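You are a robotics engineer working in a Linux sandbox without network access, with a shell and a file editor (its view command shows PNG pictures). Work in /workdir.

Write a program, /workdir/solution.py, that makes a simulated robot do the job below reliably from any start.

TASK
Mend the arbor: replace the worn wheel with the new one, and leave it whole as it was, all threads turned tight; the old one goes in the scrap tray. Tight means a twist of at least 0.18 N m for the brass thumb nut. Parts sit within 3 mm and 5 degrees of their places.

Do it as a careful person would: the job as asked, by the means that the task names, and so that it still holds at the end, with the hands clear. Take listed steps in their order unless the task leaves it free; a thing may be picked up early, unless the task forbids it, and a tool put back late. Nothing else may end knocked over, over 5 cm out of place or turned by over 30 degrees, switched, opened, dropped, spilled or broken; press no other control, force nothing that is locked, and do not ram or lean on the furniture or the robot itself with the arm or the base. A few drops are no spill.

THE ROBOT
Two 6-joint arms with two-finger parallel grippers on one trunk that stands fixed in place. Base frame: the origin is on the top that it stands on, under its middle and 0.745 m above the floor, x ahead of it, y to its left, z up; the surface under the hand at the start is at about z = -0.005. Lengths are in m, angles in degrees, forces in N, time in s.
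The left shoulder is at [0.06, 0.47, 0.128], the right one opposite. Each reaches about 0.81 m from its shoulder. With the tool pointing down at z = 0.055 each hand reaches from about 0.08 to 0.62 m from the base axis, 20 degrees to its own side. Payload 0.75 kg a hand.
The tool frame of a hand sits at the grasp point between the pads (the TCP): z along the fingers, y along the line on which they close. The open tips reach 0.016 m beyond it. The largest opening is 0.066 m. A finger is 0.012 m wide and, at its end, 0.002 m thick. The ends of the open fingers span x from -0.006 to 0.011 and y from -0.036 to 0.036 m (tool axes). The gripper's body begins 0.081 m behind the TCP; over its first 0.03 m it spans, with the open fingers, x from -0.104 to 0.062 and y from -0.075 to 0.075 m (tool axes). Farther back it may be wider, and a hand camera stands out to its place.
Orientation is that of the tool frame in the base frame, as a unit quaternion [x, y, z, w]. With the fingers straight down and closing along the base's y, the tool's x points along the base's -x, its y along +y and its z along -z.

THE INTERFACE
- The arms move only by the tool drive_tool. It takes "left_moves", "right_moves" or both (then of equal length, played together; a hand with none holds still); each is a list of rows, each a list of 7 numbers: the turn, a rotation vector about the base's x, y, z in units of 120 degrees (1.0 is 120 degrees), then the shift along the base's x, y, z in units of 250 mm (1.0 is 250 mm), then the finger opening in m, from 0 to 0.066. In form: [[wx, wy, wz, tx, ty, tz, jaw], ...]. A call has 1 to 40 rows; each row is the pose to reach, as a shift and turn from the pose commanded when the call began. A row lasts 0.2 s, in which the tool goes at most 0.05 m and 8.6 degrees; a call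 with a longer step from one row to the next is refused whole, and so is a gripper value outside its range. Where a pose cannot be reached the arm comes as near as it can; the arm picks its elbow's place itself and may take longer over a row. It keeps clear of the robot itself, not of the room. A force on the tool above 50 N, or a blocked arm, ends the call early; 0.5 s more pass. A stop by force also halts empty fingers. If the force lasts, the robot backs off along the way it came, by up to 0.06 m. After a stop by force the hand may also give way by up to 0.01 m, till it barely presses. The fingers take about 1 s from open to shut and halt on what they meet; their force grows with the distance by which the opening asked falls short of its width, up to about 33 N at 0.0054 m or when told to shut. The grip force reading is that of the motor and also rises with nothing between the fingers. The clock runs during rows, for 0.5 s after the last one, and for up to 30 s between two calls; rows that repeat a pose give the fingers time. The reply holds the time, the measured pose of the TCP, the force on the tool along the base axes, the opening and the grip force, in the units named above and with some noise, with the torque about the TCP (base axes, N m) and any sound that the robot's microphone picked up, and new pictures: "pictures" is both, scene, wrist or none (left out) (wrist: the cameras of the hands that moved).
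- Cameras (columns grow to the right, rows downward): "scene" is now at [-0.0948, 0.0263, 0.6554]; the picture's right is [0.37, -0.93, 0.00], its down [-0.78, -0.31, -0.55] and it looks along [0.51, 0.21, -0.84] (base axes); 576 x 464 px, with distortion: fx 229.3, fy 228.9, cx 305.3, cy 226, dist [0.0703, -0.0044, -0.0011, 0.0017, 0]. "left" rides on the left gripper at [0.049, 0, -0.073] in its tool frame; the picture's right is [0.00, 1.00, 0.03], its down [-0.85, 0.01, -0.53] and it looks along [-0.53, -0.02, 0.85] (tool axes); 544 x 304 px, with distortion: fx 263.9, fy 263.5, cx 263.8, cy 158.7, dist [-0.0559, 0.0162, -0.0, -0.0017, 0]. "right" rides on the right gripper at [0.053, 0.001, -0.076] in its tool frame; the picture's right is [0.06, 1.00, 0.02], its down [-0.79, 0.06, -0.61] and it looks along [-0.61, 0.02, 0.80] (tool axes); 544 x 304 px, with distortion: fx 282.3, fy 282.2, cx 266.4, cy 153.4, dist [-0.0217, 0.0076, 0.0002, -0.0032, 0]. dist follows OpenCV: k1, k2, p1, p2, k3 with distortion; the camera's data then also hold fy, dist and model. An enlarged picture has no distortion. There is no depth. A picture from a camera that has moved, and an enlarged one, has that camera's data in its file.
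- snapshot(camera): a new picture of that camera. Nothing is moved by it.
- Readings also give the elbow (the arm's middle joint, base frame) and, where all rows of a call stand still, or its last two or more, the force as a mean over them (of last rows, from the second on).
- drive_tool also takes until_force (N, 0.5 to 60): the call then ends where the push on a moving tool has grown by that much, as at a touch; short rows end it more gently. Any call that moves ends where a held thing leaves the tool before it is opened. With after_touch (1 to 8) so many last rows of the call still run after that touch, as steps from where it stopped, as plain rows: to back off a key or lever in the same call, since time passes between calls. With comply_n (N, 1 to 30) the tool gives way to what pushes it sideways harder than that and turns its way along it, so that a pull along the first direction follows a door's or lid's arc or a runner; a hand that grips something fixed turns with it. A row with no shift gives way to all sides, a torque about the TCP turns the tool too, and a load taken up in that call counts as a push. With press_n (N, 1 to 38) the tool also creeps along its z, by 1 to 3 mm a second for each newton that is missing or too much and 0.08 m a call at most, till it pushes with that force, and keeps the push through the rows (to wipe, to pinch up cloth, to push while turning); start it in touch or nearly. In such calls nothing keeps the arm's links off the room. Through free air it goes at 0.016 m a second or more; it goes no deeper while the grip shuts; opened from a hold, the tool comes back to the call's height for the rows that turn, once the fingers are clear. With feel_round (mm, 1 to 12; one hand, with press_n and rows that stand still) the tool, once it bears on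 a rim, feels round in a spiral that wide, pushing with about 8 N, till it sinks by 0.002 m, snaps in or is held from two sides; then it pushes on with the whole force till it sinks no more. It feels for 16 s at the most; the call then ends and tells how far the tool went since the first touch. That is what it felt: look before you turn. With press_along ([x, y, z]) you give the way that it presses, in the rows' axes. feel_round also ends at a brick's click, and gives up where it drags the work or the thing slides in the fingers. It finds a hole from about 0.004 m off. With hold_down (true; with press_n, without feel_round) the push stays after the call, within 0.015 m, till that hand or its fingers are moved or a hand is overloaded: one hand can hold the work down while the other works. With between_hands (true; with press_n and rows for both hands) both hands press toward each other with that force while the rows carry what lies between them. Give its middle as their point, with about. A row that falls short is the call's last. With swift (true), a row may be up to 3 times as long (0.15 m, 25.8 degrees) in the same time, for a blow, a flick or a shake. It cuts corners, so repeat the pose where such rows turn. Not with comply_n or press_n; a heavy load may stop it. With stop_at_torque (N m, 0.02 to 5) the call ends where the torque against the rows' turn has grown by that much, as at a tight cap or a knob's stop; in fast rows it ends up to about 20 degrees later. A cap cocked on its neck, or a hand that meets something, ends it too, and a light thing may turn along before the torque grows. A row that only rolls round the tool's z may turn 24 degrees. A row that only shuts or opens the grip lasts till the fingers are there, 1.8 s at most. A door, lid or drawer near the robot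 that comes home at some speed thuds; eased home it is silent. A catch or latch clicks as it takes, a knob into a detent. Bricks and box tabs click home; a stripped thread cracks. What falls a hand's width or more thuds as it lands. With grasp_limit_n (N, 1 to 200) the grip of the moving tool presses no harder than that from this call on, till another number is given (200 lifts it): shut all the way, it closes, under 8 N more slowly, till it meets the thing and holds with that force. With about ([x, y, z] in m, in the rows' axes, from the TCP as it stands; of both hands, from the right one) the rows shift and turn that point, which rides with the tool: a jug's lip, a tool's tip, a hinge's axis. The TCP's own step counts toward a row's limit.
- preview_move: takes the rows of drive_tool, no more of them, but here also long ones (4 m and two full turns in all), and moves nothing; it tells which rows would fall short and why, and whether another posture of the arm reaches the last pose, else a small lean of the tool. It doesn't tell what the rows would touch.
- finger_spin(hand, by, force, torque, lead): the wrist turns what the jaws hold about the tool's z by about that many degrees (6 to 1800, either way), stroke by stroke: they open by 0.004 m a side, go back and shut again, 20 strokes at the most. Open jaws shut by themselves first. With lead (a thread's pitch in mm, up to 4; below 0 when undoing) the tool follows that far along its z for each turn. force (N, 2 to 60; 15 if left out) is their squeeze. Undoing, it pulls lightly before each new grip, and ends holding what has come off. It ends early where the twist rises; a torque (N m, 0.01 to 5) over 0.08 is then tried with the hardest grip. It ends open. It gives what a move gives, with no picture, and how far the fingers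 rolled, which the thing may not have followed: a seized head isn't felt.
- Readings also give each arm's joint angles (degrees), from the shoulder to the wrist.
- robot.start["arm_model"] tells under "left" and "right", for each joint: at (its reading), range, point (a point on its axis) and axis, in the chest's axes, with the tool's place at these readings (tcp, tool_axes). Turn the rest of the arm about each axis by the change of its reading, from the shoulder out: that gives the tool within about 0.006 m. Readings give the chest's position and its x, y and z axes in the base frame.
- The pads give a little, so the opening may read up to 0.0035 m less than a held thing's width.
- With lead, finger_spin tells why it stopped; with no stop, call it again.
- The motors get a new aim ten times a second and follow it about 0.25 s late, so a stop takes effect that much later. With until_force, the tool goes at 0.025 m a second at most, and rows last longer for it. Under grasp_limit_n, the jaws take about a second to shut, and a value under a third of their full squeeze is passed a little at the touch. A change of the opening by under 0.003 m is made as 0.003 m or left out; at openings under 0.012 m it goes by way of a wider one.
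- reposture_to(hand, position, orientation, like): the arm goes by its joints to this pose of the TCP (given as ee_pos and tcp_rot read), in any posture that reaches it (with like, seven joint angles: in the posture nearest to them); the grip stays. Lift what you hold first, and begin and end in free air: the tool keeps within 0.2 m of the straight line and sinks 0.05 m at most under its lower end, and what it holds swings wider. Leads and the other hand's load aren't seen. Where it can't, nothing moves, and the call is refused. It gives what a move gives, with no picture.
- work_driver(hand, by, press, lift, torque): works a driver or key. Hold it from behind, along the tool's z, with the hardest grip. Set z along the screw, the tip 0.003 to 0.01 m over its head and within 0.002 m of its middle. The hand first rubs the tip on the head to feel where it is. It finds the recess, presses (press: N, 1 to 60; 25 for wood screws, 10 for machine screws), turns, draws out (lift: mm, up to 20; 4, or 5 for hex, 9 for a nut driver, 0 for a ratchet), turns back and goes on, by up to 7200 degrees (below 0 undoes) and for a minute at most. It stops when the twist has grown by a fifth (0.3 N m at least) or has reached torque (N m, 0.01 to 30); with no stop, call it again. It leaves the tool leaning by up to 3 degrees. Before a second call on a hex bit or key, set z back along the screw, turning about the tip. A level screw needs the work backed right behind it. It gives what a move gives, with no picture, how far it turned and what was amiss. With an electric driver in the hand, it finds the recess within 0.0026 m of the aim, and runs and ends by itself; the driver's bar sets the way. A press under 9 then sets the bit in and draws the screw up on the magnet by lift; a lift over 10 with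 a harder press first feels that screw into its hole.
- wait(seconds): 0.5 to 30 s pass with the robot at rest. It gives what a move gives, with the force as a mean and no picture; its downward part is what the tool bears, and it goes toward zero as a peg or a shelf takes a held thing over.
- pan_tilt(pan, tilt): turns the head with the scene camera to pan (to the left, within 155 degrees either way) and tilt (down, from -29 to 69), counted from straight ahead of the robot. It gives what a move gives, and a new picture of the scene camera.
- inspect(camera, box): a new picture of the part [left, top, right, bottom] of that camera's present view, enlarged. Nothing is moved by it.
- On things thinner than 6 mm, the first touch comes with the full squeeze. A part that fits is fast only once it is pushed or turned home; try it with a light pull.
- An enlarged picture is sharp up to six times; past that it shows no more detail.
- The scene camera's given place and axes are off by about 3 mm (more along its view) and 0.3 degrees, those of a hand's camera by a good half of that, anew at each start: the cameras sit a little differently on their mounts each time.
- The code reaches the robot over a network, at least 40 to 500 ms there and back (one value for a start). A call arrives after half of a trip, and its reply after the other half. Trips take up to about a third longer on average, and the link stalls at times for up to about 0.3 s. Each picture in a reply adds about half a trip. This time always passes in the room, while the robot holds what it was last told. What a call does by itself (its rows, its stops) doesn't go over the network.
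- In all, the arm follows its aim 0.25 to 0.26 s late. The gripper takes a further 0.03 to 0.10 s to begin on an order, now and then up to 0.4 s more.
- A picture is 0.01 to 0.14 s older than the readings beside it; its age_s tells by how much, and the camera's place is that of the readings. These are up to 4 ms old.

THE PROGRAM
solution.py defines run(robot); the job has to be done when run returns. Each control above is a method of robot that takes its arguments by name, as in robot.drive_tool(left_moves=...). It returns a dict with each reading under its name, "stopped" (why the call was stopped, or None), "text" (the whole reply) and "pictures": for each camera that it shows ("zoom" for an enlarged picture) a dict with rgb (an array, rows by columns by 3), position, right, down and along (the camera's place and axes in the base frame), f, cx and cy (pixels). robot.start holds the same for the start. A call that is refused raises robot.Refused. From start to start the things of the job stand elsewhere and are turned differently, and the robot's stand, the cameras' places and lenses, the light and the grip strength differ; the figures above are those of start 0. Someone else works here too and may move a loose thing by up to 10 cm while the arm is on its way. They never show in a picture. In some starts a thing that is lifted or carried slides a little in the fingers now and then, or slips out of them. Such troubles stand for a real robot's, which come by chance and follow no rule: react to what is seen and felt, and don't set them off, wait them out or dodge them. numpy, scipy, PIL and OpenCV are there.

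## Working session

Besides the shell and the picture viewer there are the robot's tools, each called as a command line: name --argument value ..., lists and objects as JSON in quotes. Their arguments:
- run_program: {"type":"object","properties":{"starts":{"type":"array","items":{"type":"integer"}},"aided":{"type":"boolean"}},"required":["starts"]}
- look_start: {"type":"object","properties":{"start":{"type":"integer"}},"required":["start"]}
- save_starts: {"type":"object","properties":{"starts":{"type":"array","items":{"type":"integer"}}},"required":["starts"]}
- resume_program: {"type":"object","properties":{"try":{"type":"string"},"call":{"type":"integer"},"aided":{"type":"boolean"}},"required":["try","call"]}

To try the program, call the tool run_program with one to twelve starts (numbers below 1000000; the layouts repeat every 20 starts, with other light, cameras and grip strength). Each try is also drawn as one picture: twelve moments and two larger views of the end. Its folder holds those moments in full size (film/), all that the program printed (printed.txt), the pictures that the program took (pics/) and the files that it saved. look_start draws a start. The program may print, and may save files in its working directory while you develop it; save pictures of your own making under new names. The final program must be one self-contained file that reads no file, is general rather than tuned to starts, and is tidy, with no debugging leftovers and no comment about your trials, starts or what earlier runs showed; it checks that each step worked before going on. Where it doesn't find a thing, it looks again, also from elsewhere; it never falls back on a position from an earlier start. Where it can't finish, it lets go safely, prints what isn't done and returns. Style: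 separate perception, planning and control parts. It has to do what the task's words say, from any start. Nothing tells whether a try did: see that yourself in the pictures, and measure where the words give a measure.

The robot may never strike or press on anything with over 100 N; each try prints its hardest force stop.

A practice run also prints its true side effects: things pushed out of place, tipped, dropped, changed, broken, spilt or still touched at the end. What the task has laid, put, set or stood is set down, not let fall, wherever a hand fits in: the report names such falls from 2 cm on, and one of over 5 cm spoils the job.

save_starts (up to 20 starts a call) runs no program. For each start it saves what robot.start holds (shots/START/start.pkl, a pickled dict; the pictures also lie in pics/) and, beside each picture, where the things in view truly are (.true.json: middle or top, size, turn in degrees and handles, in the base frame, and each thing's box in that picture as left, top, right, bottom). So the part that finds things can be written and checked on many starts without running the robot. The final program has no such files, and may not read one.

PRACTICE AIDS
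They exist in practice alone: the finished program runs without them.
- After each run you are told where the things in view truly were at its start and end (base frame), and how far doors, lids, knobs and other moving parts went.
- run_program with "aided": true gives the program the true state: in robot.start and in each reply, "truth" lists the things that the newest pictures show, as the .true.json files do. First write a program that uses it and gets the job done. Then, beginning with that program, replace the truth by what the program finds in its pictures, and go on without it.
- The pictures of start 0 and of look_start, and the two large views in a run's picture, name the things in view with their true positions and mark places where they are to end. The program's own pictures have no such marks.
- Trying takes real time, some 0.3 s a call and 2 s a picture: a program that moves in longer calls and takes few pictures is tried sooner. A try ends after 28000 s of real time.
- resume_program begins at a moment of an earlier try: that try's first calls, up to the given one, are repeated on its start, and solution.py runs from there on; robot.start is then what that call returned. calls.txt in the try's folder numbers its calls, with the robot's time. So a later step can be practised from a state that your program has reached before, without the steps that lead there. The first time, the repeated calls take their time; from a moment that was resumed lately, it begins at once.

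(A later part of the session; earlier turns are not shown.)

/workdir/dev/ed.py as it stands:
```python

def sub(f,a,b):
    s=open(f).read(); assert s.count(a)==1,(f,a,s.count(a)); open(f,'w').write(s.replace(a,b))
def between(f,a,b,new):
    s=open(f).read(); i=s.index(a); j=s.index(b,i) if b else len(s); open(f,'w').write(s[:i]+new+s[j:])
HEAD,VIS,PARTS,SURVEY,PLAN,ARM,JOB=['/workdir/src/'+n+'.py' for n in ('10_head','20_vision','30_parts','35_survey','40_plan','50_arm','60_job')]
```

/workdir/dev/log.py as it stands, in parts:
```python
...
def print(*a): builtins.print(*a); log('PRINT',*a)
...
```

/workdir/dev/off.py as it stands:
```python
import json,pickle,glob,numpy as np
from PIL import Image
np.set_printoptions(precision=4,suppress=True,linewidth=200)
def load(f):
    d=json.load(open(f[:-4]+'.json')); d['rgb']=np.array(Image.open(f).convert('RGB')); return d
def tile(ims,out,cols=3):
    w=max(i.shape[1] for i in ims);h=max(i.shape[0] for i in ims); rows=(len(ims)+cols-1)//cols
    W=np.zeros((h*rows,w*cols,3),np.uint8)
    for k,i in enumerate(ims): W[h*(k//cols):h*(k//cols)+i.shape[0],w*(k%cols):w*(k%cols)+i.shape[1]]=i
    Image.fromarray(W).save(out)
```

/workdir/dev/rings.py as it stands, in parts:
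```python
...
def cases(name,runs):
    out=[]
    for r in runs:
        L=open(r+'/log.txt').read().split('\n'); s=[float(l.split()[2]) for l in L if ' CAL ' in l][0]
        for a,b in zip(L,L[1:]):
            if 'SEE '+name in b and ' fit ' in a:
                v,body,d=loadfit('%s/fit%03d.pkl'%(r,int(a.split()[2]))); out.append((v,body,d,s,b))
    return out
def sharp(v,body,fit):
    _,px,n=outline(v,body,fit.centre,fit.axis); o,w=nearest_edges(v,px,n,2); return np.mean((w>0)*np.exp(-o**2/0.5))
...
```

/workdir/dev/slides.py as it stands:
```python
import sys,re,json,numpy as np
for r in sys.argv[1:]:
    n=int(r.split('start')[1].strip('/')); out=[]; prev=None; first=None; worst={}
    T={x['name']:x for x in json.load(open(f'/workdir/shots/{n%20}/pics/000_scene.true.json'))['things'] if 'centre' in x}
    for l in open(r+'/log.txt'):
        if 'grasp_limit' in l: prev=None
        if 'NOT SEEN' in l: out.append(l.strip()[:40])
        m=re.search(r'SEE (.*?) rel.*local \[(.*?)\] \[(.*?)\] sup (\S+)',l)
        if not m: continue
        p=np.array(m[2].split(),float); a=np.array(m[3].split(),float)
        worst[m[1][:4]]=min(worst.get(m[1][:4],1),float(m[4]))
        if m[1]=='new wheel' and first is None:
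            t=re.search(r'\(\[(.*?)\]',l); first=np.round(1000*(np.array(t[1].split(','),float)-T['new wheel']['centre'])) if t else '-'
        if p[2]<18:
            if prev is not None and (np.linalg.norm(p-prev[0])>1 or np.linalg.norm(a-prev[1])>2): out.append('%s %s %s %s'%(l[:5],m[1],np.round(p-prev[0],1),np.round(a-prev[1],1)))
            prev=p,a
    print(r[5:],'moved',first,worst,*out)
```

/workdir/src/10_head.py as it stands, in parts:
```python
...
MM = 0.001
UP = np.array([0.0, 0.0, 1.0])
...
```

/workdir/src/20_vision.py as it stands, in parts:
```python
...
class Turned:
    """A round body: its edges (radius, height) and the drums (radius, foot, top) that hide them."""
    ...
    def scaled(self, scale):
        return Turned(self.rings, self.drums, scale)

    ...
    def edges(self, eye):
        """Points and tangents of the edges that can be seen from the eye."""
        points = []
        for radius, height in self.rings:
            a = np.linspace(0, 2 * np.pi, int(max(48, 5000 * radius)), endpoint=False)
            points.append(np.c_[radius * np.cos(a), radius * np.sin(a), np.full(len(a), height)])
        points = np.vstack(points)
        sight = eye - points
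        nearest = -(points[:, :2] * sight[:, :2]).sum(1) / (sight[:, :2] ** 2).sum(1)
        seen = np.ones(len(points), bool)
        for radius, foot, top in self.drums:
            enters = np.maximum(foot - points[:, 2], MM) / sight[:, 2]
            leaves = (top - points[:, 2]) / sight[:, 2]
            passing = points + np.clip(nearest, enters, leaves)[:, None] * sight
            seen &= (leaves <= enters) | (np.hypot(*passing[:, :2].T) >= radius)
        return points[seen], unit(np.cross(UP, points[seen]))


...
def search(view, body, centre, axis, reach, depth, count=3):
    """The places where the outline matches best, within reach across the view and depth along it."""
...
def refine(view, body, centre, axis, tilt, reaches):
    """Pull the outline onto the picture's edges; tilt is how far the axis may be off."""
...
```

```bash
cd /workdir; grep -v "goal\| fit " runs/024_start100/log.txt | grep -B8 -A22 "held thing left" | cut -c1-190 | head -44; echo ......; grep -v "goal\| fit " runs/024_start105/log.txt | grep -B6 -A14 "PRINT.*held thing left" | cut -c1-190 | head -24
```

```text
[102]    SEE thumb nut rel/s [-0.1 -0.  34.3] local [-12.2   2.7  41.3] [-0.4 -0. ] sup 0.86 ([0.135, 0.094, 0.122], 0, -5.0) ([0.136, 0.094, 0.063], 0, -76.0)
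[103]   d 6 t 186.2 [138.1  95.1 160.6] F [-1.9, 5.2, -1.1] M [0.08, 0.03, 0.06] w 0.0542 0.1 J6 3.5 
[104]   d 1 t 187.3 [139.8  93.8 160.9] F [-0.8, 4.1, -1.5] M [-0.04, 0.03, -0.01] w 0.0542 0.1 J6 3.5 
[105]    SEE thumb nut rel/s [-0.4  0.3 33.5] local [ 4.  -0.2 28.7] [-0.2 -0. ] sup 0.88 ([0.135, 0.094, 0.122], 0, -5.0) ([0.136, 0.094, 0.063], 0, -76.0)
[106]   d 6 t 190.3 [140.4  93.3 137.6] F [0.2, -0.2, 2.4] M [0.05, 0.0, -0.04] w 0.0542 0.1 J6 3.6 
[107]   d 1 t 191.6 [139.7  94.6 135.6] F [0.6, -5.3, 0.1] M [-0.03, 0.01, 0.04] w 0.0542 0.0 J6 3.4 
[108]   d 1 t 192.8 [140.2  95.1 136.6] F [0.1, -2.6, -1.4] M [0.01, 0.08, 0.03] w 0.0542 0.2 J6 3.4 
[109]   d 2 grasp_limit_n=40 t 194.6 [140.2  95.3 137. ] F [-0.1, -2.4, -0.5] M [0.07, 0.07, 0.05] w 0.0328 33.1 J6 3.4 
[110]   d 5 t 196.5 [140.2  96.2 157.7] F [-0.9, -0.7, -1.9] M [-0.04, 0.01, 0.06] w 0.0 25.4 J6 3.3 STOP stopped in row 5 (left hand): the held thing left the tool; the commanded pose is no
[110] PRINT   stopped in row 5 (left hand): the held thing left the tool; the commanded pose is now the measured one; trying again
[111]   d 2 t 198.5 [140.3  95.8 157.9] F [-0.4, -0.6, 0.5] M [0.07, 0.05, 0.04] w 0.0121 0.1 J6 3.3 
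[112]   d 1 t 199.7 [140.   96.5 171.8] F [-0.2, 0.0, -2.3] M [-0.02, 0.03, -0.01] w 0.0546 0.0 J6 3.3 
[113]   d 1 t 200.9 [137.  107.9 173.9] F [0.3, -5.4, -0.2] M [0.07, -0.03, -0.1] w 0.0546 0.1 J6 3.4 
[114]    SEE thumb nut rel/s [ 0.1 -0.4 34.2] local [-11.1   0.2  40.9] [-0.2 -0.2] sup 0.86 ([0.136, 0.094, 0.122], 0, -4.0) ([0.136, 0.094, 0.063], 0, -76.0)
[115]   d 2 t 203.1 [140.7  96.5 156. ] F [-1.2, 3.9, -0.8] M [0.05, 0.08, -0.05] w 0.0546 0.0 J6 3.9 
[116]   d 1 t 204.3 [140.8  96.3 156.3] F [0.5, 3.4, -1.9] M [-0.05, 0.05, 0.06] w 0.0546 0.1 J6 3.9 
[117]   d 9 t 207.1 [141.3  94.7 156.5] F [-0.1, -1.7, 0.2] M [0.01, 0.06, 0.05] w 0.0546 0.1 J6 -159.2 
[118]   d 6 t 209.2 [138.1  96.8 137.3] F [1.1, -0.9, 2.0] M [0.05, -0.01, -0.04] w 0.0546 0.0 J6 -158.8 
[119]   d 1 t 210.6 [137.4  98.8 135.3] F [0.2, -6.4, -0.5] M [0.02, -0.02, 0.03] w 0.0546 0.1 J6 -159.0 
[120]   d 1 t 211.7 [137.2 100.2 135.8] F [0.8, -3.8, -1.6] M [-0.06, 0.03, 0.03] w 0.0546 0.0 J6 -159.1 
[121]   d 1 t 213.0 [138.9  99.8 138.4] F [-0.6, 0.0, -2.6] M [0.05, -0.02, 0.03] w 0.0546 0.0 J6 -159.1 
[122]   d 1 t 214.2 [138.3  98.3 138.7] F [-1.1, 4.9, -1.3] M [-0.03, -0.04, 0.03] w 0.0546 0.0 J6 -159.3 
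[123]   d 1 t 215.4 [138.4  98.4 137.3] F [0.5, -0.8, 1.5] M [-0.02, 0.02, -0.04] w 0.0546 0.0 J6 -159.2 
[124]   d 2 grasp_limit_n=40 t 217.1 [138.4  98.8 137.3] F [0.1, 0.1, 1.3] M [-0.01, 0.01, 0.03] w 0.0335 33.0 J6 -159.1 
[125]   d 1 t 218.4 [138.4  98.9 137.3] F [-0.7, 0.7, -1.1] M [-0.25, 0.02, 0.02] w 0.0335 33.3 J6 -159.1 
[126]   d 10 t 221.4 [140.3  88.  139.9] F [3.5, -17.7, -0.9] M [-0.1, -0.01, -0.02] w 0.0324 32.8 J6 -0.5 
[127]   d 10 t 224.4 [141.6 107.1 138. ] F [-0.6, 12.2, 7.3] M [0.01, 0.18, -0.11] w 0.0324 33.0 J6 159.5 
[128]    SEE thumb nut rel/s [-0.4 -2.5 34.2] local [13.2  0.1  4.6] [-1.7  0.2] sup 0.84 ([0.136, 0.091, 0.123], 1, -145.0) ([0.136, 0.093, 0.063], 1, -77.0)
[129]   d 2 t 226.8 [140.7 101.  137.9] F [-0.7, 2.3, -0.5] M [0.03, -0.03, -0.05] w 0.0464 0.0 J6 159.9 
[130]   d 1 t 228.0 [140.9 100.5 137.9] F [1.2, -2.8, 0.5] M [0.07, 0.06, 0.01] w 0.0464 0.2 J6 159.9 
[131]   d 8 t 230.6 [140.6  99.9 137.1] F [1.1, -3.7, -0.6] M [0.02, 0.05, 0.03] w 0.0464 0.0 J6 0.4 
[132]   d 8 t 233.2 [140.8 102.3 137.2] F [0.6, 1.0, -1.1] M [0.0, 0.03, 0.05] w 0.0464 0.1 J6 -159.4 
......
[199]   d 1 t 314.5 [277.  133.5 100.6] F [-0.7, -0.3, -2.5] M [-0.08, 0.01, 0.11] w 0.0661 0.0 J6 4.3 
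[200]    SEE worn wheel rel/s [  0.6  -0.3 -18.7] local [ 2.5  0.6 26.8] [-0.  -0.1] sup 0.91 ([0.274, 0.131, 0.064], 0, -95.0) ([0.274, 0.131, 0.061], 0, -95.0)
[201]   d 6 t 317.3 [277.8 133.4  78.1] F [-0.5, -1.6, 2.5] M [0.05, 0.06, 0.03] w 0.0661 0.0 J6 4.3 
[202]   d 1 t 318.4 [276.9 134.8  76. ] F [0.5, -1.8, 2.1] M [0.09, 0.0, 0.01] w 0.0661 0.1 J6 4.2 
[203]   d 2 grasp_limit_n=40 t 320.4 [276.5 135.1  75.9] F [-0.6, 0.6, 1.3] M [-0.08, -0.09, -0.07] w 0.0585 30.9 J6 4.1 
[204]   d 16 t 322.7 [275.6 135.8 110.4] F [-0.5, -0.4, -2.8] M [-0.01, -0.02, 0.02] w 0.0182 0.0 J6 4.0 STOP stopped in row 8 (left hand): the held thing left the tool; the commanded pose i
[204] PRINT   stopped in row 8 (left hand): the held thing left the tool; the commanded pose is now the measured one; trying again
[205]   d 2 t 324.3 [275.8 136.5 110.6] F [-0.3, 1.2, -0.9] M [-0.1, -0.01, -0.04] w 0.0297 0.2 J6 4.0 
[206]   d 3 t 325.8 [274.8 137.7 161.3] F [-0.3, 1.1, -2.3] M [-0.06, -0.07, -0.02] w 0.0297 0.0 J6 4.0 
[207]   d 1 t 327.0 [274.7 135.8 164.1] F [1.1, -0.6, -1.5] M [0.07, -0.01, -0.05] w 0.0297 0.1 J6 4.0 
[208]   d 8 t 329.4 [181.  283.4 323.1] F [-0.2, 0.1, -2.8] M [0.0, -0.06, -0.06] w 0.0297 0.0 J6 4.1 
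[209]   d 5 t 331.4 [253.9 356.3 322. ] F [-2.8, 0.9, -3.5] M [-0.02, 0.04, -0.01] w 0.0297 0.1 J6 4.1 
[210] TRAY Tray(place=array([ 0.402,  0.282, -0.005]), yaw=75)
[211]   d 10 t 335.1 [270.7 147.8 162. ] F [-2.3, 3.9, -1.0] M [0.06, 0.04, -0.01] w 0.0658 0.1 J6 3.7 
[212]   d 3 t 336.6 [270.7 145.5 115.8] F [1.1, -0.7, 2.2] M [0.09, 0.04, -0.06] w 0.0658 0.0 J6 3.9 
[213]    SEE worn wheel rel/s [  0.1   0.3 -17.7] local [-10.   -0.8  40.9] [-0.3 -0.1] sup 0.92 ([0.274, 0.131, 0.064], 0, -93.0) ([0.274, 0.131, 0.061], 0, -95.0)
[214]   d 5 t 339.2 [276.5 134.5 100.5] F [-2.3, 4.3, -0.3] M [0.11, -0.03, -0.05] w 0.0658 0.0 J6 3.9 
[215]    SEE worn wheel rel/s [  0.1   0.2 -18.4] local [ 2.   0.4 26.4] [ 0.4 -0.2] sup 0.91 ([0.274, 0.131, 0.064], 0, -93.0) ([0.274, 0.131, 0.061], 0, -95.0)
[216]   d 6 t 342.0 [277.5 132.4  77.7] F [0.5, -0.3, 2.2] M [0.01, 0.03, 0.0] w 0.0658 0.1 J6 4.1 
[217]   d 1 t 343.1 [277.  134.4  76.2] F [2.6, -4.2, -0.2] M [0.02, 0.07, 0.06] w 0.0658 0.0 J6 4.1 
[218]   d 2 grasp_limit_n=40 t 345.3 [276.6 135.2  76.2] F [2.6, -3.9, 0.7] M [0.03, 0.05, 0.1] w 0.0582 30.4 J6 4.0 
--
[379]    SEE thumb nut rel/s [-102.6   21.9  -76.4] local [ 2.5  0.7 27.3] [ 0.  -0.1] sup 0.86 ([0.163, 0.154, 0.002], 0, 18.0) ([0.274, 0.131, 0.061], 0, -95.0)
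[380]   d 6 t 577.6 [164.7 158.5  15.5] F [0.7, -0.6, 1.7] M [0.08, -0.03, -0.06] w 0.0538 0.0 J6 -75.4 
```

```bash
cd /workdir && awk '/PRINT fit the thumb/{f=1} f' runs/024_start105/log.txt | grep -v "goal" | cut -c1-200 | grep -v "^\[[0-9]*\]   d 1 t" | head -120
```

```text
[370] PRINT fit the thumb nut
[373] fit 60 at [278.7 131.2 119.8] off [ 1.  -1.3 -3.3] tilt [-0.  0.] sup 0.96
[375]   d 16 t 570.0 [177.6 165.3 168.9] F [2.0, -5.1, 0.8] M [0.05, -0.04, 0.06] w 0.0538 0.1 J6 -76.5 
[376]   d 6 t 572.2 [176.4 164.9  51.8] F [-0.2, -0.6, 2.1] M [0.04, 0.0, 0.02] w 0.0538 0.1 J6 -77.2 
[377] fit 61 at [168.4 156.3  12.2] off [0.7 0.2 0.8] tilt [0.01 0.  ] sup 0.91
[377]    SEE thumb nut rel/s [-102.9   22.4  -76.8] local [-10.8  -0.7  39.5] [-0.1  0.1] sup 0.91 ([0.163, 0.154, 0.002], 0, 18.0) ([0.274, 0.131, 0.061], 0, -95.0)
[378]   d 5 t 574.8 [164.6 159.   40. ] F [1.1, -0.1, 2.2] M [0.07, 0.01, -0.07] w 0.0538 0.1 J6 -75.4 
[379] fit 62 at [168.6 155.8  12.6] off [ 0.3 -0.4  0.4] tilt [0.02 0.01] sup 0.86
[379]    SEE thumb nut rel/s [-102.6   21.9  -76.4] local [ 2.5  0.7 27.3] [ 0.  -0.1] sup 0.86 ([0.163, 0.154, 0.002], 0, 18.0) ([0.274, 0.131, 0.061], 0, -95.0)
[380]   d 6 t 577.6 [164.7 158.5  15.5] F [0.7, -0.6, 1.7] M [0.08, -0.03, -0.06] w 0.0538 0.0 J6 -75.4 
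[381]   d 2 grasp_limit_n=40 t 579.3 [164.8 158.6  14.5] F [1.0, -0.9, 3.9] M [0.12, 0.03, -0.05] w 0.0328 30.9 J6 -75.3 
[382]   d 5 t 581.2 [163.  160.1  32.8] F [0.4, 0.3, -4.8] M [-0.02, -0.01, 0.01] w 0.0328 30.8 J6 -74.7 
[383] fit 63 at [166.7 157.5  29.6] off [0.  0.  3.8] tilt [-0.29 -0.06] sup 0.89
[383]    SEE thumb nut rel/s [-104.4   23.5  -60.5] local [ 2.5 -0.   3.2] [ 0.  -0.2] sup 0.89 ([0.162, 0.155, 0.02], 0, 18.0) ([0.274, 0.131, 0.061], 0, -95.0)
[384]   d 7 t 583.9 [161.8 160.9 135.5] F [-0.5, 0.8, -3.1] M [-0.03, -0.09, 0.06] w 0.0 23.6 J6 -74.7 STOP stopped in row 6 (left hand): the held thing left the tool; the commanded pose is now the 
[384] PRINT   stopped in row 6 (left hand): the held thing left the tool; the commanded pose is now the measured one; trying again
[385]   d 2 t 585.4 [161.8 161.1 135.6] F [-0.7, 0.7, -0.5] M [-0.07, -0.05, 0.07] w 0.012 0.1 J6 -74.7 
[386]   d 2 t 586.7 [161.5 161.1 162.1] F [0.0, 1.2, -3.2] M [-0.04, -0.07, 0.01] w 0.012 0.1 J6 -74.7 
[387]   d 16 t 590.9 [270.9 140.3 162.2] F [-2.8, 5.2, -2.0] M [-0.04, 0.02, -0.05] w 0.012 0.0 J6 3.7 
[389] fit 64 at [279.1 131.  119.9] off [ 1.3 -1.5 -3.3] tilt [-0.  0.] sup 0.85
[391]   d 5 t 595.6 [162.1 170.5 167. ] F [2.2, -3.6, 0.9] M [-0.07, -0.03, -0.09] w 0.0543 0.0 J6 15.6 
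[392]   d 6 t 597.8 [162.3 171.4  55.1] F [0.6, -0.5, 1.6] M [0.07, 0.01, 0.04] w 0.0543 0.1 J6 15.8 
[393] fit 65 at [153.3 150.2  -4.6] off [-15.1  -6.  -16.8] tilt [-0.  0.] sup 0.09
[393]    NOT SEEN thumb nut [([0.147, 0.189, 0.002], 180, 25.0)]
[394]   d 6 t 600.6 [160.8 173.4 162.9] F [0.1, -0.5, -3.1] M [-0.04, -0.01, 0.05] w 0.0543 0.1 J6 15.7 
[395]   d 4 t 602.3 [266.6 147.2 171.3] F [-2.7, 3.8, -1.6] M [-0.07, 0.0, 0.09] w 0.0543 0.0 J6 4.1 
[396] fit 66 at [272.8 139.7 132.4] off [-5.   7.2  0.7] tilt [0.02 0.  ] sup 0.29
[396]    NOT SEEN thumb nut [([0.147, 0.189, 0.002], 180, 25.0)]
[398]   d 8 t 606.6 [181.2 281.5 322.4] F [-0.2, 0.6, -2.8] M [-0.04, 0.02, -0.02] w 0.0543 0.0 J6 3.7 
[399]   d 5 t 608.5 [254.3 354.6 322.4] F [-0.6, 0.9, -1.6] M [-0.05, 0.05, -0.07] w 0.0543 0.2 J6 4.2 
[401] fit 67 at [148.  186.5  17. ] off [4.  3.5 5. ] tilt [-0. -0.] sup 0.79
[402]   d 9 t 612.6 [148.1 204.1 165.4] F [0.0, -0.5, 1.9] M [0.05, -0.05, -0.07] w 0.0543 0.1 J6 6.4 
[403]   d 6 t 614.8 [144.2 202.1  53.5] F [1.7, -0.6, 1.5] M [0.06, -0.03, -0.1] w 0.0543 0.1 J6 6.9 
[404] fit 68 at [151.9 191.4   6.6] off [ 2.   3.5 -5.3] tilt [-0.05  0.  ] sup 0.82
[404]    SEE thumb nut rel/s [-118.3   55.4  -82. ] local [-8.7  3.3 46.4] [0.1 0.1] sup 0.82 ([0.147, 0.189, 0.002], 180, 25.0) ([0.274, 0.131, 0.061], 0, -95.0)
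[405]   d 6 t 617.5 [149.5 192.4  33. ] F [-1.9, 3.5, -0.3] M [0.08, 0.0, 0.05] w 0.0543 0.0 J6 5.7 
[407] fit 69 at [151.6 191.2   6.2] off [-0.3 -0.2 -0.5] tilt [-0.05  0.04] sup 0.73
[407]    SEE thumb nut rel/s [-118.6   55.2  -82.5] local [ 3.  -0.3 27.3] [ 0.1 -0.3] sup 0.73 ([0.147, 0.189, 0.002], 180, 25.0) ([0.274, 0.131, 0.061], 0, -95.0)
[408]   d 6 t 621.5 [153.  193.5  10.5] F [0.5, 0.0, 0.5] M [0.07, 0.04, -0.06] w 0.0543 0.1 J6 6.2 
[410]   d 2 grasp_limit_n=40 t 624.4 [151.2 192.9  11.6] F [0.4, -1.9, -0.2] M [-0.09, -0.06, 0.03] w 0.0333 31.0 J6 6.2 
[411]   d 5 t 626.3 [150.8 193.4  32.6] F [-0.1, 0.2, -3.3] M [-0.06, -0.06, 0.05] w 0.0342 0.1 J6 6.1 
[412] fit 70 at [147.9 194.4  16.3] off [-3.7  2.5 -9.1] tilt [-0.14  0.16] sup 0.38
[412]    NOT SEEN thumb nut [([0.145, 0.188, 0.002], 180, 27.0)]
[413]   d 7 t 628.4 [150.7 193.1  37.5] F [0.4, -0.3, -0.1] M [0.05, 0.0, 0.0] w 0.0 23.8 J6 6.1 STOP stopped in row 1 (left hand): the held thing left the tool; the commanded pose is now the 
[413] PRINT   stopped in row 1 (left hand): the held thing left the tool; the commanded pose is now the measured one; trying again
[414]   d 2 t 629.9 [150.8 192.9  37.5] F [-0.1, -0.8, 0.9] M [0.05, -0.02, 0.0] w 0.012 0.0 J6 6.1 
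[415]   d 7 t 632.2 [149.7 194.2 163.2] F [-0.2, -0.1, -3.2] M [-0.05, -0.06, 0.02] w 0.012 0.1 J6 6.0 
[416]   d 5 t 634.2 [271.  143.  160.1] F [-3.7, 3.9, -2.0] M [-0.04, -0.04, 0.03] w 0.012 0.1 J6 4.1 
[418] fit 71 at [279.1 130.8 119.7] off [ 1.4 -1.6 -3.5] tilt [-0.  0.] sup 0.77
[420]   d 6 t 639.7 [148.  205.8 167.1] F [1.9, -3.5, 0.3] M [-0.08, 0.0, -0.06] w 0.0538 0.0 J6 5.4 
[421]   d 6 t 641.9 [145.2 205.1  48.3] F [1.2, -0.7, 2.1] M [0.07, -0.03, -0.08] w 0.0538 0.1 J6 6.6 
[422] fit 72 at [149.1 191.3   6.3] off [-2.8 -0.1 -0.3] tilt [-0.05  0.02] sup 0.85
[422]    SEE thumb nut rel/s [-121.    55.3  -82.3] local [-10.4  -1.4  41.5] [0.2 0.1] sup 0.85 ([0.145, 0.188, 0.002], 180, 27.0) ([0.274, 0.131, 0.061], 0, -95.0)
[423]   d 5 t 644.5 [146.9 193.9  33.7] F [-1.8, 3.4, 0.4] M [0.14, 0.02, 0.03] w 0.0538 0.1 J6 6.2 
[425] fit 73 at [148.9 191.3   6.1] off [-0.2 -0.  -0.2] tilt [-0.06  0.03] sup 0.76
[425]    SEE thumb nut rel/s [-121.1   55.3  -82.5] local [ 2.9 -0.2 27.5] [-0.2 -0.1] sup 0.76 ([0.145, 0.188, 0.002], 180, 27.0) ([0.274, 0.131, 0.061], 0, -95.0)
[426]   d 6 t 648.3 [149.4 191.4  10.4] F [0.7, -1.6, 2.4] M [0.08, -0.01, -0.07] w 0.0538 0.0 J6 6.4 
[428]   d 2 grasp_limit_n=40 t 651.1 [148.9 192.2  10.7] F [1.4, -4.3, 0.0] M [-0.06, -0.03, -0.02] w 0.0333 31.1 J6 6.3 
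[429]   d 5 t 653.1 [148.2 193.8  30. ] F [1.6, -0.4, -3.2] M [-0.05, 0.0, -0.01] w 0.0333 30.5 J6 6.3 
[430] fit 74 at [148.6 193.   25.2] off [-0.3  0.6  2.5] tilt [-0.22 -0.09] sup 0.77
[430]    SEE thumb nut rel/s [-121.5   56.9  -64.5] local [ 3.2 -0.1  4.5] [-0.  -0.2] sup 0.77 ([0.144, 0.191, 0.021], 180, 27.0) ([0.274, 0.131, 0.061], 0, -95.0)
[431]   d 7 t 656.0 [146.7 195.8 163.8] F [1.1, 1.2, -3.7] M [-0.07, -0.01, -0.04] w 0.0333 31.2 J6 6.3 
[432]   d 6 t 658.2 [276.1 134.4 164.1] F [-4.2, 4.3, -2.0] M [-0.06, 0.02, 0.07] w 0.0333 30.8 J6 3.9 
[434] fit 75 at [278.2 132.7 158. ] off [-0.5  0.6  2.5] tilt [-0.39 -0.26] sup 0.74
[434]    SEE thumb nut rel/s [ 0.4  0.2 60.3] local [ 3.3 -0.   4.5] [-0.  -0.6] sup 0.74 ([0.275, 0.131, 0.153], 180, 40.0) ([0.274, 0.131, 0.061], 0, -95.0)
[435]   d 3 t 661.5 [279.  131.9 152.2] F [-0.2, -0.8, 1.0] M [0.04, 0.03, -0.06] w 0.0333 31.0 J6 4.2 
[436]   d 2 t 662.8 [278.4 133.2 148.1] F [0.2, 0.3, 0.9] M [0.03, 0.04, 0.08] w 0.0333 31.2 J6 4.1 
[444]   d 2 t 672.2 [276.7 135.2 143.3] F [-0.1, -1.5, 1.0] M [0.1, -0.01, 0.06] w 0.0333 31.6 J6 4.1 
[445]   d 2 t 673.6 [277.7 134.4 142.5] F [-0.6, 1.0, -0.2] M [0.07, 0.08, 0.05] w 0.0333 30.8 J6 4.1 
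[446]   d 2 t 674.9 [276.9 135.3 139.4] F [1.1, -1.0, 1.8] M [0.11, 0.03, 0.04] w 0.0333 30.6 J6 3.9 
[447]   d 2 t 676.2 [277.  135.3 137.7] F [-1.5, 4.4, -1.8] M [0.0, 0.05, -0.07] w 0.0333 31.2 J6 4.0 
[448]   d 2 t 677.5 [277.  135.2 135.4] F [1.0, -1.1, 1.1] M [0.08, -0.01, -0.06] w 0.0333 31.1 J6 4.0 
[449]   d 2 t 678.9 [276.7 134.8 132. ] F [1.8, -1.2, 0.1] M [0.01, -0.03, -0.06] w 0.0333 30.7 J6 4.0 
[451]   d 2 t 681.3 [277.7 134.  131.7] F [1.6, -2.1, 7.8] M [0.17, 0.11, -0.04] w 0.0333 30.7 J6 4.0 
[453] fit 76 at [277.8 133.5 127.8] off [-0.1  0.2  0.4] tilt [-0.08  0.02] sup 0.78
[453]    SEE thumb nut rel/s [ 0.   0.9 31.9] local [ 3.5 -0.1  4.1] [ 0.2 -0.1] sup 0.78 ([0.274, 0.132, 0.123], 180, 40.0) ([0.274, 0.132, 0.061], 0, -95.0)
[454]   d 2 t 684.5 [276.9 134.6 131.8] F [2.1, -4.0, -0.8] M [-0.04, -0.02, 0.01] w 0.0462 0.1 J6 4.0 
[455]   d 2 t 686.0 [275.2 136.7 172.3] F [0.4, 0.9, -2.8] M [-0.02, -0.07, 0.06] w 0.0543 0.0 J6 4.0 
[457] fit 77 at [277.7 132.8 128. ] off [-0.   0.3 -3.6] tilt [-0.07  0.01] sup 0.68
[457]    SEE thumb nut rel/s [-0.   0.3 32.1] local [-10.5  -0.4  46.2] [-0.4 -0.1] sup 0.68 ([0.274, 0.131, 0.123], 180, 40.0) ([0.274, 0.131, 0.061], 0, -95.0)
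[457] PRINT   the thumb nut does not sit in its place; trying again
[459] fit 78 at [278.9 131.7 127. ] off [ 1.1 -0.7  3.8] tilt [ 0. -0.] sup 0.65
[462]   d 8 t 694.5 [181.3 281.4 322.7] F [-0.2, 0.8, -2.4] M [-0.02, -0.01, -0.01] w 0.0543 0.1 J6 4.3 
[463]   d 5 t 696.4 [256.  358.3 322.1] F [-0.4, -0.6, 1.3] M [-0.07, -0.06, 0.06] w 0.0543 0.1 J6 3.7 
[463] PRINT Stopped: the end of the shaft is not where it should be. Not done: fit the thumb nut; tighten the thumb nut; take the hand clear.
```

```bash
cd /workdir && grep "SEE thumb" runs/024_start100/log.txt | cut -c1-150 | sed -n 7,17p; for s in 108 110; do echo == $s; grep -v "goal\| fit " runs/024_start$s/log.txt | grep -B12 -A28 "trying again" | grep "SEE\|PRINT\|grasp" | cut -c1-190 ; done; python3 dev/slides.py runs/024_* | cut -c1-30,100-400
```

```text
[87]    SEE thumb nut rel/s [-0.3 -0.1 34.2] local [2.4 0.1 4.1] [-0.5 -0.2] sup 0.86 ([0.136, 0.094, 0.122], 0, 37.0) ([0.136, 0.094, 0.063], 0, -75.
[98]    SEE thumb nut rel/s [-1.5  0.2 34.4] local [2.7 0.1 4.3] [ 0.2 -0.1] sup 0.89 ([0.134, 0.094, 0.123], 1, -5.0) ([0.135, 0.094, 0.063], 1, -76.
[102]    SEE thumb nut rel/s [-0.1 -0.  34.3] local [-12.2   2.7  41.3] [-0.4 -0. ] sup 0.86 ([0.135, 0.094, 0.122], 0, -5.0) ([0.136, 0.094, 0.063], 
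[105]    SEE thumb nut rel/s [-0.4  0.3 33.5] local [ 4.  -0.2 28.7] [-0.2 -0. ] sup 0.88 ([0.135, 0.094, 0.122], 0, -5.0) ([0.136, 0.094, 0.063], 0, 
[114]    SEE thumb nut rel/s [ 0.1 -0.4 34.2] local [-11.1   0.2  40.9] [-0.2 -0.2] sup 0.86 ([0.136, 0.094, 0.122], 0, -4.0) ([0.136, 0.094, 0.063], 
[128]    SEE thumb nut rel/s [-0.4 -2.5 34.2] local [13.2  0.1  4.6] [-1.7  0.2] sup 0.84 ([0.136, 0.091, 0.123], 1, -145.0) ([0.136, 0.093, 0.063], 1
[138]    SEE thumb nut rel/s [-1.  -0.6 34.3] local [2.5 0.1 4.1] [-0.1 -0.2] sup 0.91 ([0.135, 0.093, 0.123], 0, -161.0) ([0.135, 0.094, 0.063], 1, -
[142]    SEE thumb nut rel/s [ 0.1  0.4 34.3] local [-10.3   2.8  42.1] [-0.4 -0.2] sup 0.85 ([0.136, 0.094, 0.122], 0, -161.0) ([0.135, 0.094, 0.063]
[144]    SEE thumb nut rel/s [ 0.1  0.5 34.1] local [ 1.4  0.6 28. ] [-0.3 -0.2] sup 0.91 ([0.136, 0.094, 0.122], 0, -161.0) ([0.135, 0.094, 0.063], 0
[149]    SEE thumb nut rel/s [ 0.3  1.1 52. ] local [3.  0.1 4.4] [-0.1 -0.3] sup 0.87 ([0.136, 0.095, 0.142], 1, -161.0)
[155]    SEE thumb nut rel/s [-85.2  65.6 -36.9] local [3.  0.1 4.5] [-0.3  0.1] sup 0.85 ([0.044, 0.162, 0.046], 0, 120.0)
== 108
[339]    SEE flange rel/s [-109.4   21.7  -83.6] local [-11.5   0.3  40.5] [-0.  -0.3] sup 0.83 ([0.203, 0.119, 0.048], 0, -86.0) ([0.092, 0.14, -0.001], 0, -77.0) ([0.203, 0.119, 0.059], 0,
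[342]    SEE flange rel/s [-109.3   21.6  -83.8] local [ 1.8  0.  31.9] [0.1 0.1] sup 0.90 ([0.203, 0.119, 0.048], 0, -86.0) ([0.092, 0.14, -0.001], 0, -77.0) ([0.203, 0.119, 0.059], 0, -86.
[344]   d 2 grasp_limit_n=40 t 419.0 [ 88.6 136.8  11.1] F [0.9, 0.2, 1.0] M [-0.11, -0.01, 0.07] w 0.0 25.8 J6 119.6 
[345] PRINT   the fingers have not got the flange; trying again
[353]    NOT SEEN flange [([0.203, 0.119, 0.048], 0, -86.0), ([0.109, 0.2, -0.001], 0, -77.0)]
[357]    NOT SEEN flange [([0.203, 0.119, 0.048], 0, -86.0), ([0.109, 0.2, -0.001], 0, -77.0)]
[366]    SEE flange rel/s [-93.   81.6 -83.1] local [-9.3 -0.2 36.7] [ 0.3 -0.1] sup 0.80 ([0.109, 0.2, -0.001], 0, -77.0) ([0.203, 0.119, 0.059], 0, -86.0)
[370]    SEE flange rel/s [-93.1  81.4 -84. ] local [ 1.7 -0.2 32.4] [-0.   0.1] sup 0.83 ([0.109, 0.2, -0.001], 0, -77.0) ([0.203, 0.119, 0.059], 0, -86.0)
[372]   d 2 grasp_limit_n=40 t 459.7 [103.1 194.7  12.5] F [-1.0, 1.2, 3.5] M [-0.12, -0.1, 0.01] w 0.0346 33.1 J6 -5.0 
[374]    SEE flange rel/s [-93.5  82.2 -63.4] local [ 1.1 -0.   6.9] [-0.2 -0.6] sup 0.87 ([0.108, 0.201, 0.019], 0, -77.0) ([0.203, 0.119, 0.059], 0, -86.0)
== 110
[337]    SEE felt wheel rel/s [ 0.3  0.3 -0.2] local [-8.3  0.3 43.8] [-0.6 -0.1] sup 0.93 ([0.166, 0.091, 0.072], 0, -87.0) ([0.166, 0.091, 0.052], 0, -89.0)
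[344]    SEE flange rel/s [-90.9  84.9 -85. ] local [-2.5 -7.7 40.2] [ 0.  -0.3] sup 0.86 ([0.166, 0.092, 0.042], 0, -89.0) ([0.1, 0.202, -0.004], 0, 176.0) ([0.166, 0.091, 0.052], 0, -89.0)
[349]    NOT SEEN flange [([0.166, 0.092, 0.042], 0, -89.0), ([0.128, 0.241, -0.004], 0, 176.0)]
[349] PRINT   the flange is not where it should be; trying again
[357]    NOT SEEN flange [([0.166, 0.092, 0.042], 0, -89.0), ([0.128, 0.241, -0.004], 0, 176.0)]
[361]    NOT SEEN flange [([0.166, 0.092, 0.042], 0, -89.0), ([0.128, 0.241, -0.004], 0, 176.0)]
[370]    SEE flange rel/s [-36.2 158.6 -84.7] local [-8.3  5.  39.2] [-0.2 -0.4] sup 0.75 ([0.128, 0.241, -0.004], 0, 176.0) ([0.166, 0.091, 0.052], 0, -89.0)
[374]    SEE flange rel/s [-36.3 158.5 -84.1] local [ 2.1  0.4 31.6] [-0.1  0.1] sup 0.79 ([0.128, 0.241, -0.004], 0, 176.0) ([0.166, 0.091, 0.052], 0, -89.0)
[376]   d 2 grasp_limit_n=40 t 440.9 [130.8 244.8   7.7] F [-1.5, 0.4, 3.4] M [-0.16, -0.06, 0.07] w 0.0324 32.7 J6 25.0 
[378]    SEE flange rel/s [-36.6 159.5 -62.5] local [1.3 0.  6.6] [ 0.4 -0.1] sup 0.82 ([0.128, 0.242, 0.017], 0, 177.0) ([0.166, 0.091, 0.052], 0, -89.0)
024_start100 moved [ 14. -50. : 0.8} [279]    NOT SEEN new wheel [([0.081, 0. [283]    NOT SEEN new wheel [([0.081, 0.
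024_start101 moved [ 32. -65. 0.84} [270]    NOT SEEN new wheel [([0.142, 0. [274]    NOT SEEN new wheel [([0.147, 0.
024_start102 moved [62. 31.  083} [247]    NOT SEEN new wheel [([0.17, 0.2 [251]    NOT SEEN new wheel [([0.17, 0.2
024_start103 moved [0. 0. 0.] }
024_start104 moved [0. 0. 0.] } [292] felt wheel [0.7 0.1 7.1] [0.2 0.3]
024_start105 moved [0. 0. 0.] } [393]    NOT SEEN thumb nut [([0.147, 0. [396]    NOT SEEN thumb nut [([0.147, 0. [412]    NOT SEEN thumb nut [([0.145, 0.
024_start106 moved [0. 0. 0.]  [292]    NOT SEEN felt wheel [([0.064, 0 [296]    NOT SEEN felt wheel [([0.064, 0
024_start107 moved [0. 0. 0.] 
024_start108 moved [0. 0. 0.]  [353]    NOT SEEN flange [([0.203, 0.119 [357]    NOT SEEN flange [([0.203, 0.119
024_start109 moved [0. 0. 0.] }
024_start110 moved [0. 0. 0.] [349]    NOT SEEN flange [([0.166, 0.092 [357]    NOT SEEN flange [([0.166, 0.092 [361]    NOT SEEN flange [([0.166, 0.092
024_start111 moved [0. 0. 0.] }
```

```bash
cd /workdir && cp -r src backup/src_024 && cat dev/bench.py dev/rings.py mont.py && python3 mont.py /tmp/m.png 3 0.9 runs/024_start105/fit06{1,7,8,9}.jpg runs/024_start105/fit07{4,7}.jpg runs/024_start105/fit00{0,3,5}.jpg
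```

```text
import sys,pickle,glob,time
sys.path.insert(0,'/workdir/dev')
from off import *
import os
exec(''.join(open(f).read() for f in sorted(glob.glob('/workdir/src/*.py'))))
def loadfit(f):
    d=pickle.load(open(f,'rb')); K=d['lens']
    v=View(dict(rgb=cv2.imdecode(d['png'],1),f=K[0,0],fy=K[1,1],cx=K[0,2]+.5,cy=K[1,2]+.5,dist=d['dist']),d['origin'],d['axes'])
    if d.get('clear') is not None: v.clear=cv2.imdecode(d['clear'],0)
    b=d['body']
    if 'rings' in b: body=Turned(b['rings'],b['drums'],1)
    elif 'opening' in b: body=Fingers(b['opening'])
    else: body=None
    return v,body,d
def draw(v,body,fit,col=(0,255,0),im=None,k=1):
    if im is None: im=cv2.resize(v.rgb,None,fx=k,fy=k,interpolation=cv2.INTER_CUBIC)
    for p in outline(v,body,fit.centre,fit.axis)[1]:
        p=(p+.5)*k-.5; im[int(round(p[1])),int(round(p[0]))]=col
    return im
def shot(n):
    d=pickle.load(open(f'/workdir/shots/{n}/start.pkl','rb'))
    T={x['name']:x for x in json.load(open(f'/workdir/shots/{n%20}/pics/000_scene.true.json'))['things'] if 'centre' in x}
    return d,T
def topof(t): return np.r_[t['centre'][:2],t['foot_top_z'][1]]
exec(open('/workdir/dev/bench.py').read())
import re
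def cases(name,runs):
    out=[]
    for r in runs:
        L=open(r+'/log.txt').read().split('\n'); s=[float(l.split()[2]) for l in L if ' CAL ' in l][0]
        for a,b in zip(L,L[1:]):
            if 'SEE '+name in b and ' fit ' in a:
                v,body,d=loadfit('%s/fit%03d.pkl'%(r,int(a.split()[2]))); out.append((v,body,d,s,b))
    return out
def sharp(v,body,fit):
    _,px,n=outline(v,body,fit.centre,fit.axis); o,w=nearest_edges(v,px,n,2); return np.mean((w>0)*np.exp(-o**2/0.5))
def trial(C,rings,verbose=False):
    res=[]
    for v,body,d,s,line in C:
        b=Turned(np.array(rings)*MM*s,body.drums,1)
        fit=locate(v,b,d['centre'],d['axis'],**d['kw']) if verbose else refine(v,b,d.get('better',d['fit']['centre']),UP,d['kw']['tilt'],(3,2,2,2))
        if verbose:
            d['better']=fit.centre
            rel=np.array([float(x) for x in re.search(r'rel/s \[(.*?)\]',line)[1].split()])+(fit.centre-d['fit']['centre'])/s/MM
            print(np.round(rel,1),np.round(np.degrees(fit.axis[:2]),1),'%.2f %.2f'%(fit.support,sharp(v,b,fit)))
        res.append((fit.support,sharp(v,b,fit)))
    return np.mean(res,0)
def climb(C,make,x,steps=(0.2,0.1)):
    x=np.array(x,float); trial(C,make(*x),True); best=trial(C,make(*x))[1]
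    for st in steps:
        better=True
        while better:
            better=False
            for i in range(len(x)):
                for sg in (1,-1):
                    y=x.copy(); y[i]+=sg*st; sc=trial(C,make(*y))[1]
                    if sc>best: best,x,better=sc,y,True
    print(x,best); trial(C,make(*x),True)
import sys
from PIL import Image, ImageDraw
def mont(files,out,cols=3,scale=1.0):
    ims=[Image.open(f).convert('RGB') for f in files]
    ims=[i.resize((int(i.width*scale),int(i.height*scale)),Image.LANCZOS) for i in ims]
    w=max(i.width for i in ims);h=max(i.height for i in ims)
    rows=(len(ims)+cols-1)//cols
    W=Image.new('RGB',(w*cols,h*rows))
    for k,(i,f) in enumerate(zip(ims,files)):
        W.paste(i,(w*(k%cols),h*(k//cols)))
        ImageDraw.Draw(W).text((w*(k%cols)+3,h*(k//cols)+3),f.split('/')[-1],fill=(0,255,0))
    W.save(out)
if __name__=='__main__':
    mont(sys.argv[4:],sys.argv[1],int(sys.argv[2]),float(sys.argv[3]))
```

View /tmp/m.png

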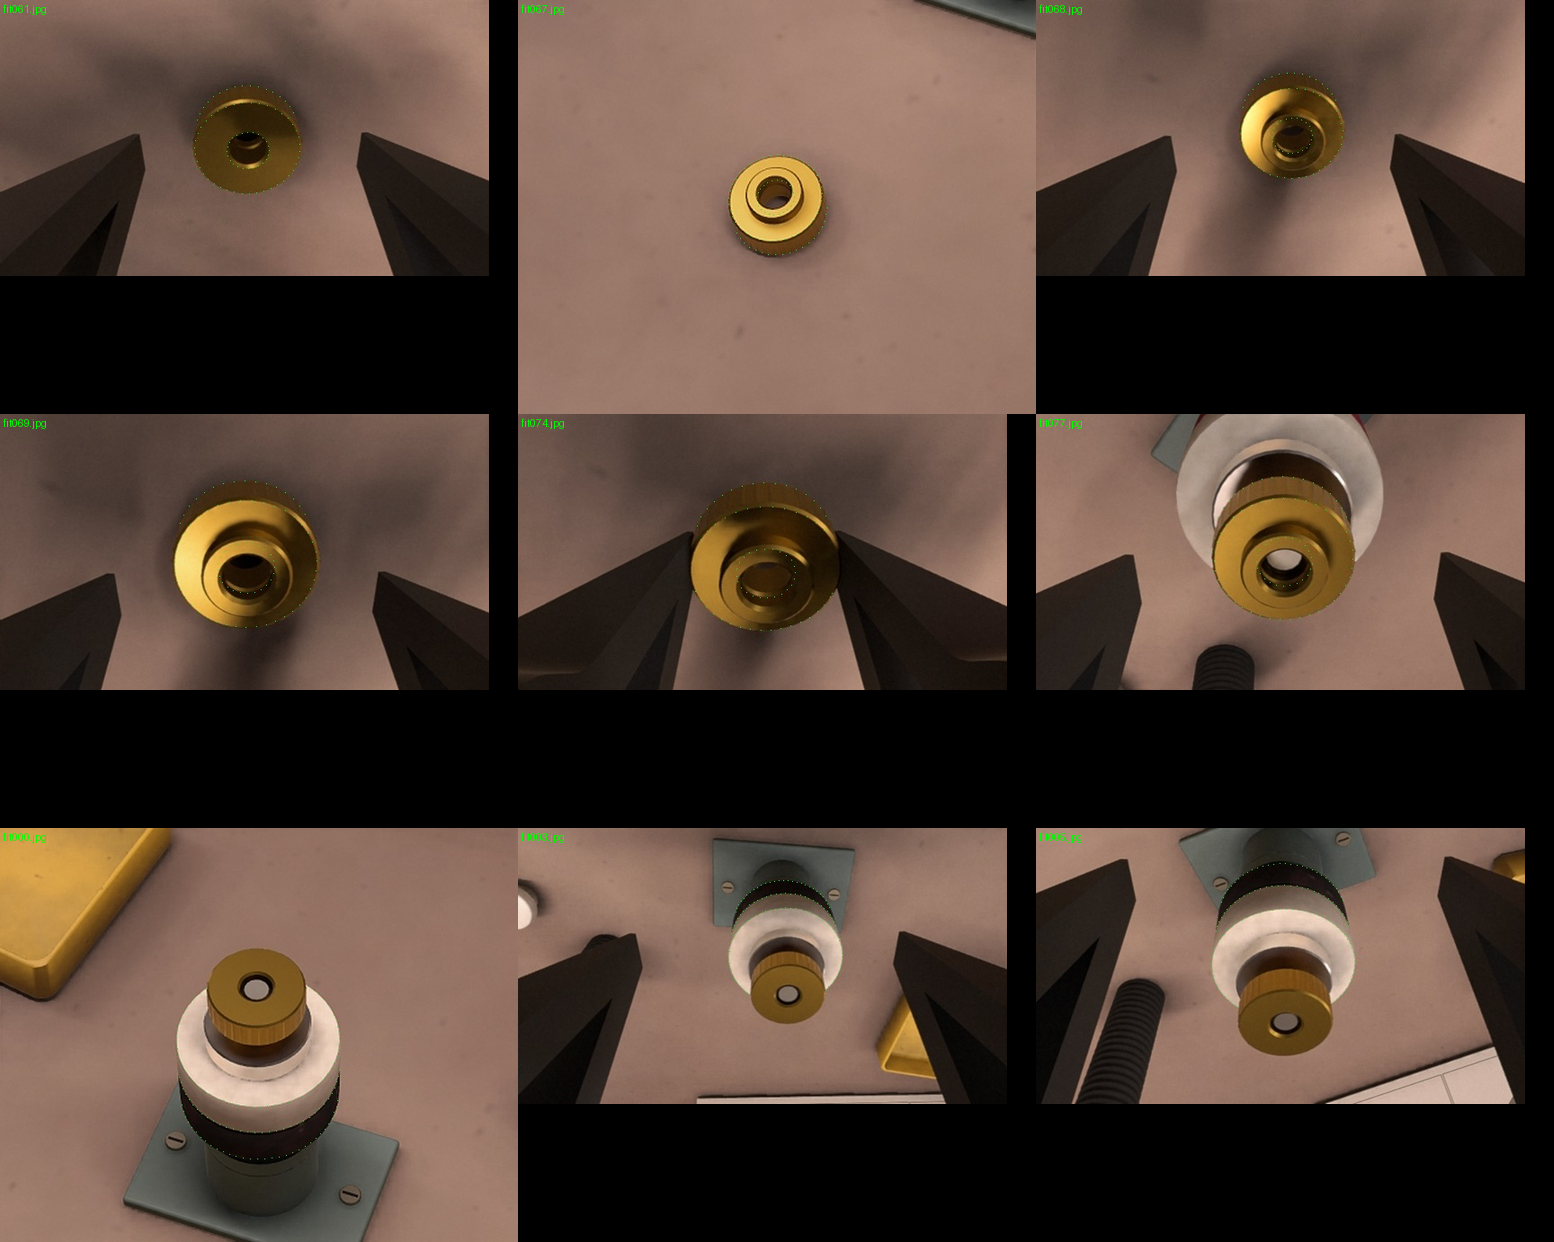

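```bash
cd /workdir
cat > /tmp/e.py <<'EOF'
exec(open('/workdir/dev/ed.py').read())
sub(VIS,'''            enters = np.maximum(foot - points[:, 2], MM) / sight[:, 2]
            leaves = (top - points[:, 2]) / sight[:, 2]
''','''            enters, leaves = np.sort(([[foot], [top]] - points[:, 2]) / sight[:, 2], axis=0)
            enters = np.maximum(enters, MM / abs(sight[:, 2]))
''')
EOF
python3 /tmp/e.py; cat > /tmp/t.py <<'EOF'
exec(open('/workdir/dev/rings.py').read())
np.set_printoptions(precision=2,suppress=True,linewidth=200)
runs=glob.glob('/workdir/runs/022_*')+['/workdir/runs/024_start105']
C=[c for c in cases('thumb nut',runs) if re.search(r'sup \S+ \(\[[^\]]*\], 1[78]\d',c[4])]
print(len(C))
def make(a,b,c,d,e,f,g): return Turned([(15.5,0),(16.05,-10.8),(6.2,0),(a,b),(c,d),(e,d)],[(16.1,-11,0),(9.3,-16,-11)]) if False else Turned([(f,g),(a,b),(c,d),(e,d)],[(16.1,-11,0),(9.3,-16,-11)])
st=[c[2]['fit']['centre']-11*MM*c[3]*UP for c in C]
def score(x,verbose=False):
    r=[]
    for i,(v,body,d,s,line) in enumerate(C):
        b=make(*x).scaled(s); fit=refine(v,b,st[i],-UP,d['kw']['tilt'],(4,3,2,2,2)); r.append((fit.support,sharp(v,b,fit)))
        if verbose: print(np.round((fit.centre-d['fit']['centre'])/MM/s,1),np.array(r[-1]),d['fit']['support'])
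    return np.mean(r,0)
x=np.array([15.5,-11,9.0,-16,6.2,16.05,-0.5]); best=score(x,True)[1]
for stp in (0.4,0.2,0.1):
    better=True
    while better:
        better=False
        for i in range(6):
            for sg in (1,-1):
                y=x.copy(); y[i]+=sg*stp; sc=score(y)[1]
                if sc>best: best,x,better=sc,y,True
print(x,best); score(x,True)
EOF
python3 /tmp/t.py
```

```text
13
[  0.   -0.  -11.3] [0.88 0.75] 0.7687074829931972
[  0.   -0.3 -11.5] [0.89 0.72] 0.75
[ -0.    0.2 -10.8] [0.88 0.81] 0.6507936507936508
[ -0.1   0.1 -10.9] [0.86 0.76] 0.648
[  0.   -0.3 -12.1] [0.89 0.83] 0.7054794520547946
[ -0.    0.1 -10.9] [0.91 0.76] 0.8159509202453987
[  0.    0.1 -10.9] [0.95 0.79] 0.7329192546583851
[  0.    0.1 -10.9] [0.89 0.75] 0.852760736196319
[  0.    0.1 -10.9] [0.91 0.77] 0.7592592592592593
[ -0.    0.2 -10.8] [0.88 0.77] 0.7659574468085106
[ -0.1   0.2 -10.7] [0.85 0.73] 0.7446808510638298
[ -0.1   0.1 -10.9] [0.93 0.78] 0.7841726618705036
[  0.   -0.1 -11.4] [0.88 0.71] 0.676829268292683
[ 15.5  -11.1    9.   -16.     6.2   16.05  -0.5 ] 0.7669774232179505
[  0.   -0.  -11.3] [0.89 0.76] 0.7687074829931972
[  0.   -0.3 -11.5] [0.89 0.72] 0.75
[ -0.    0.2 -10.9] [0.89 0.81] 0.6507936507936508
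[ -0.1   0.1 -11. ] [0.85 0.77] 0.648
[  0.   -0.3 -12.2] [0.88 0.83] 0.7054794520547946
[ -0.    0.1 -10.9] [0.9  0.76] 0.8159509202453987
[  0.    0.1 -10.9] [0.94 0.78] 0.7329192546583851
[  0.    0.1 -11. ] [0.89 0.75] 0.852760736196319
[  0.    0.1 -10.9] [0.9  0.77] 0.7592592592592593
[ -0.    0.2 -10.9] [0.87 0.78] 0.7659574468085106
[ -0.1   0.2 -10.7] [0.84 0.72] 0.7446808510638298
[ -0.1   0.1 -11. ] [0.92 0.79] 0.7841726618705036
[  0.   -0.  -11.3] [0.88 0.73] 0.676829268292683
```

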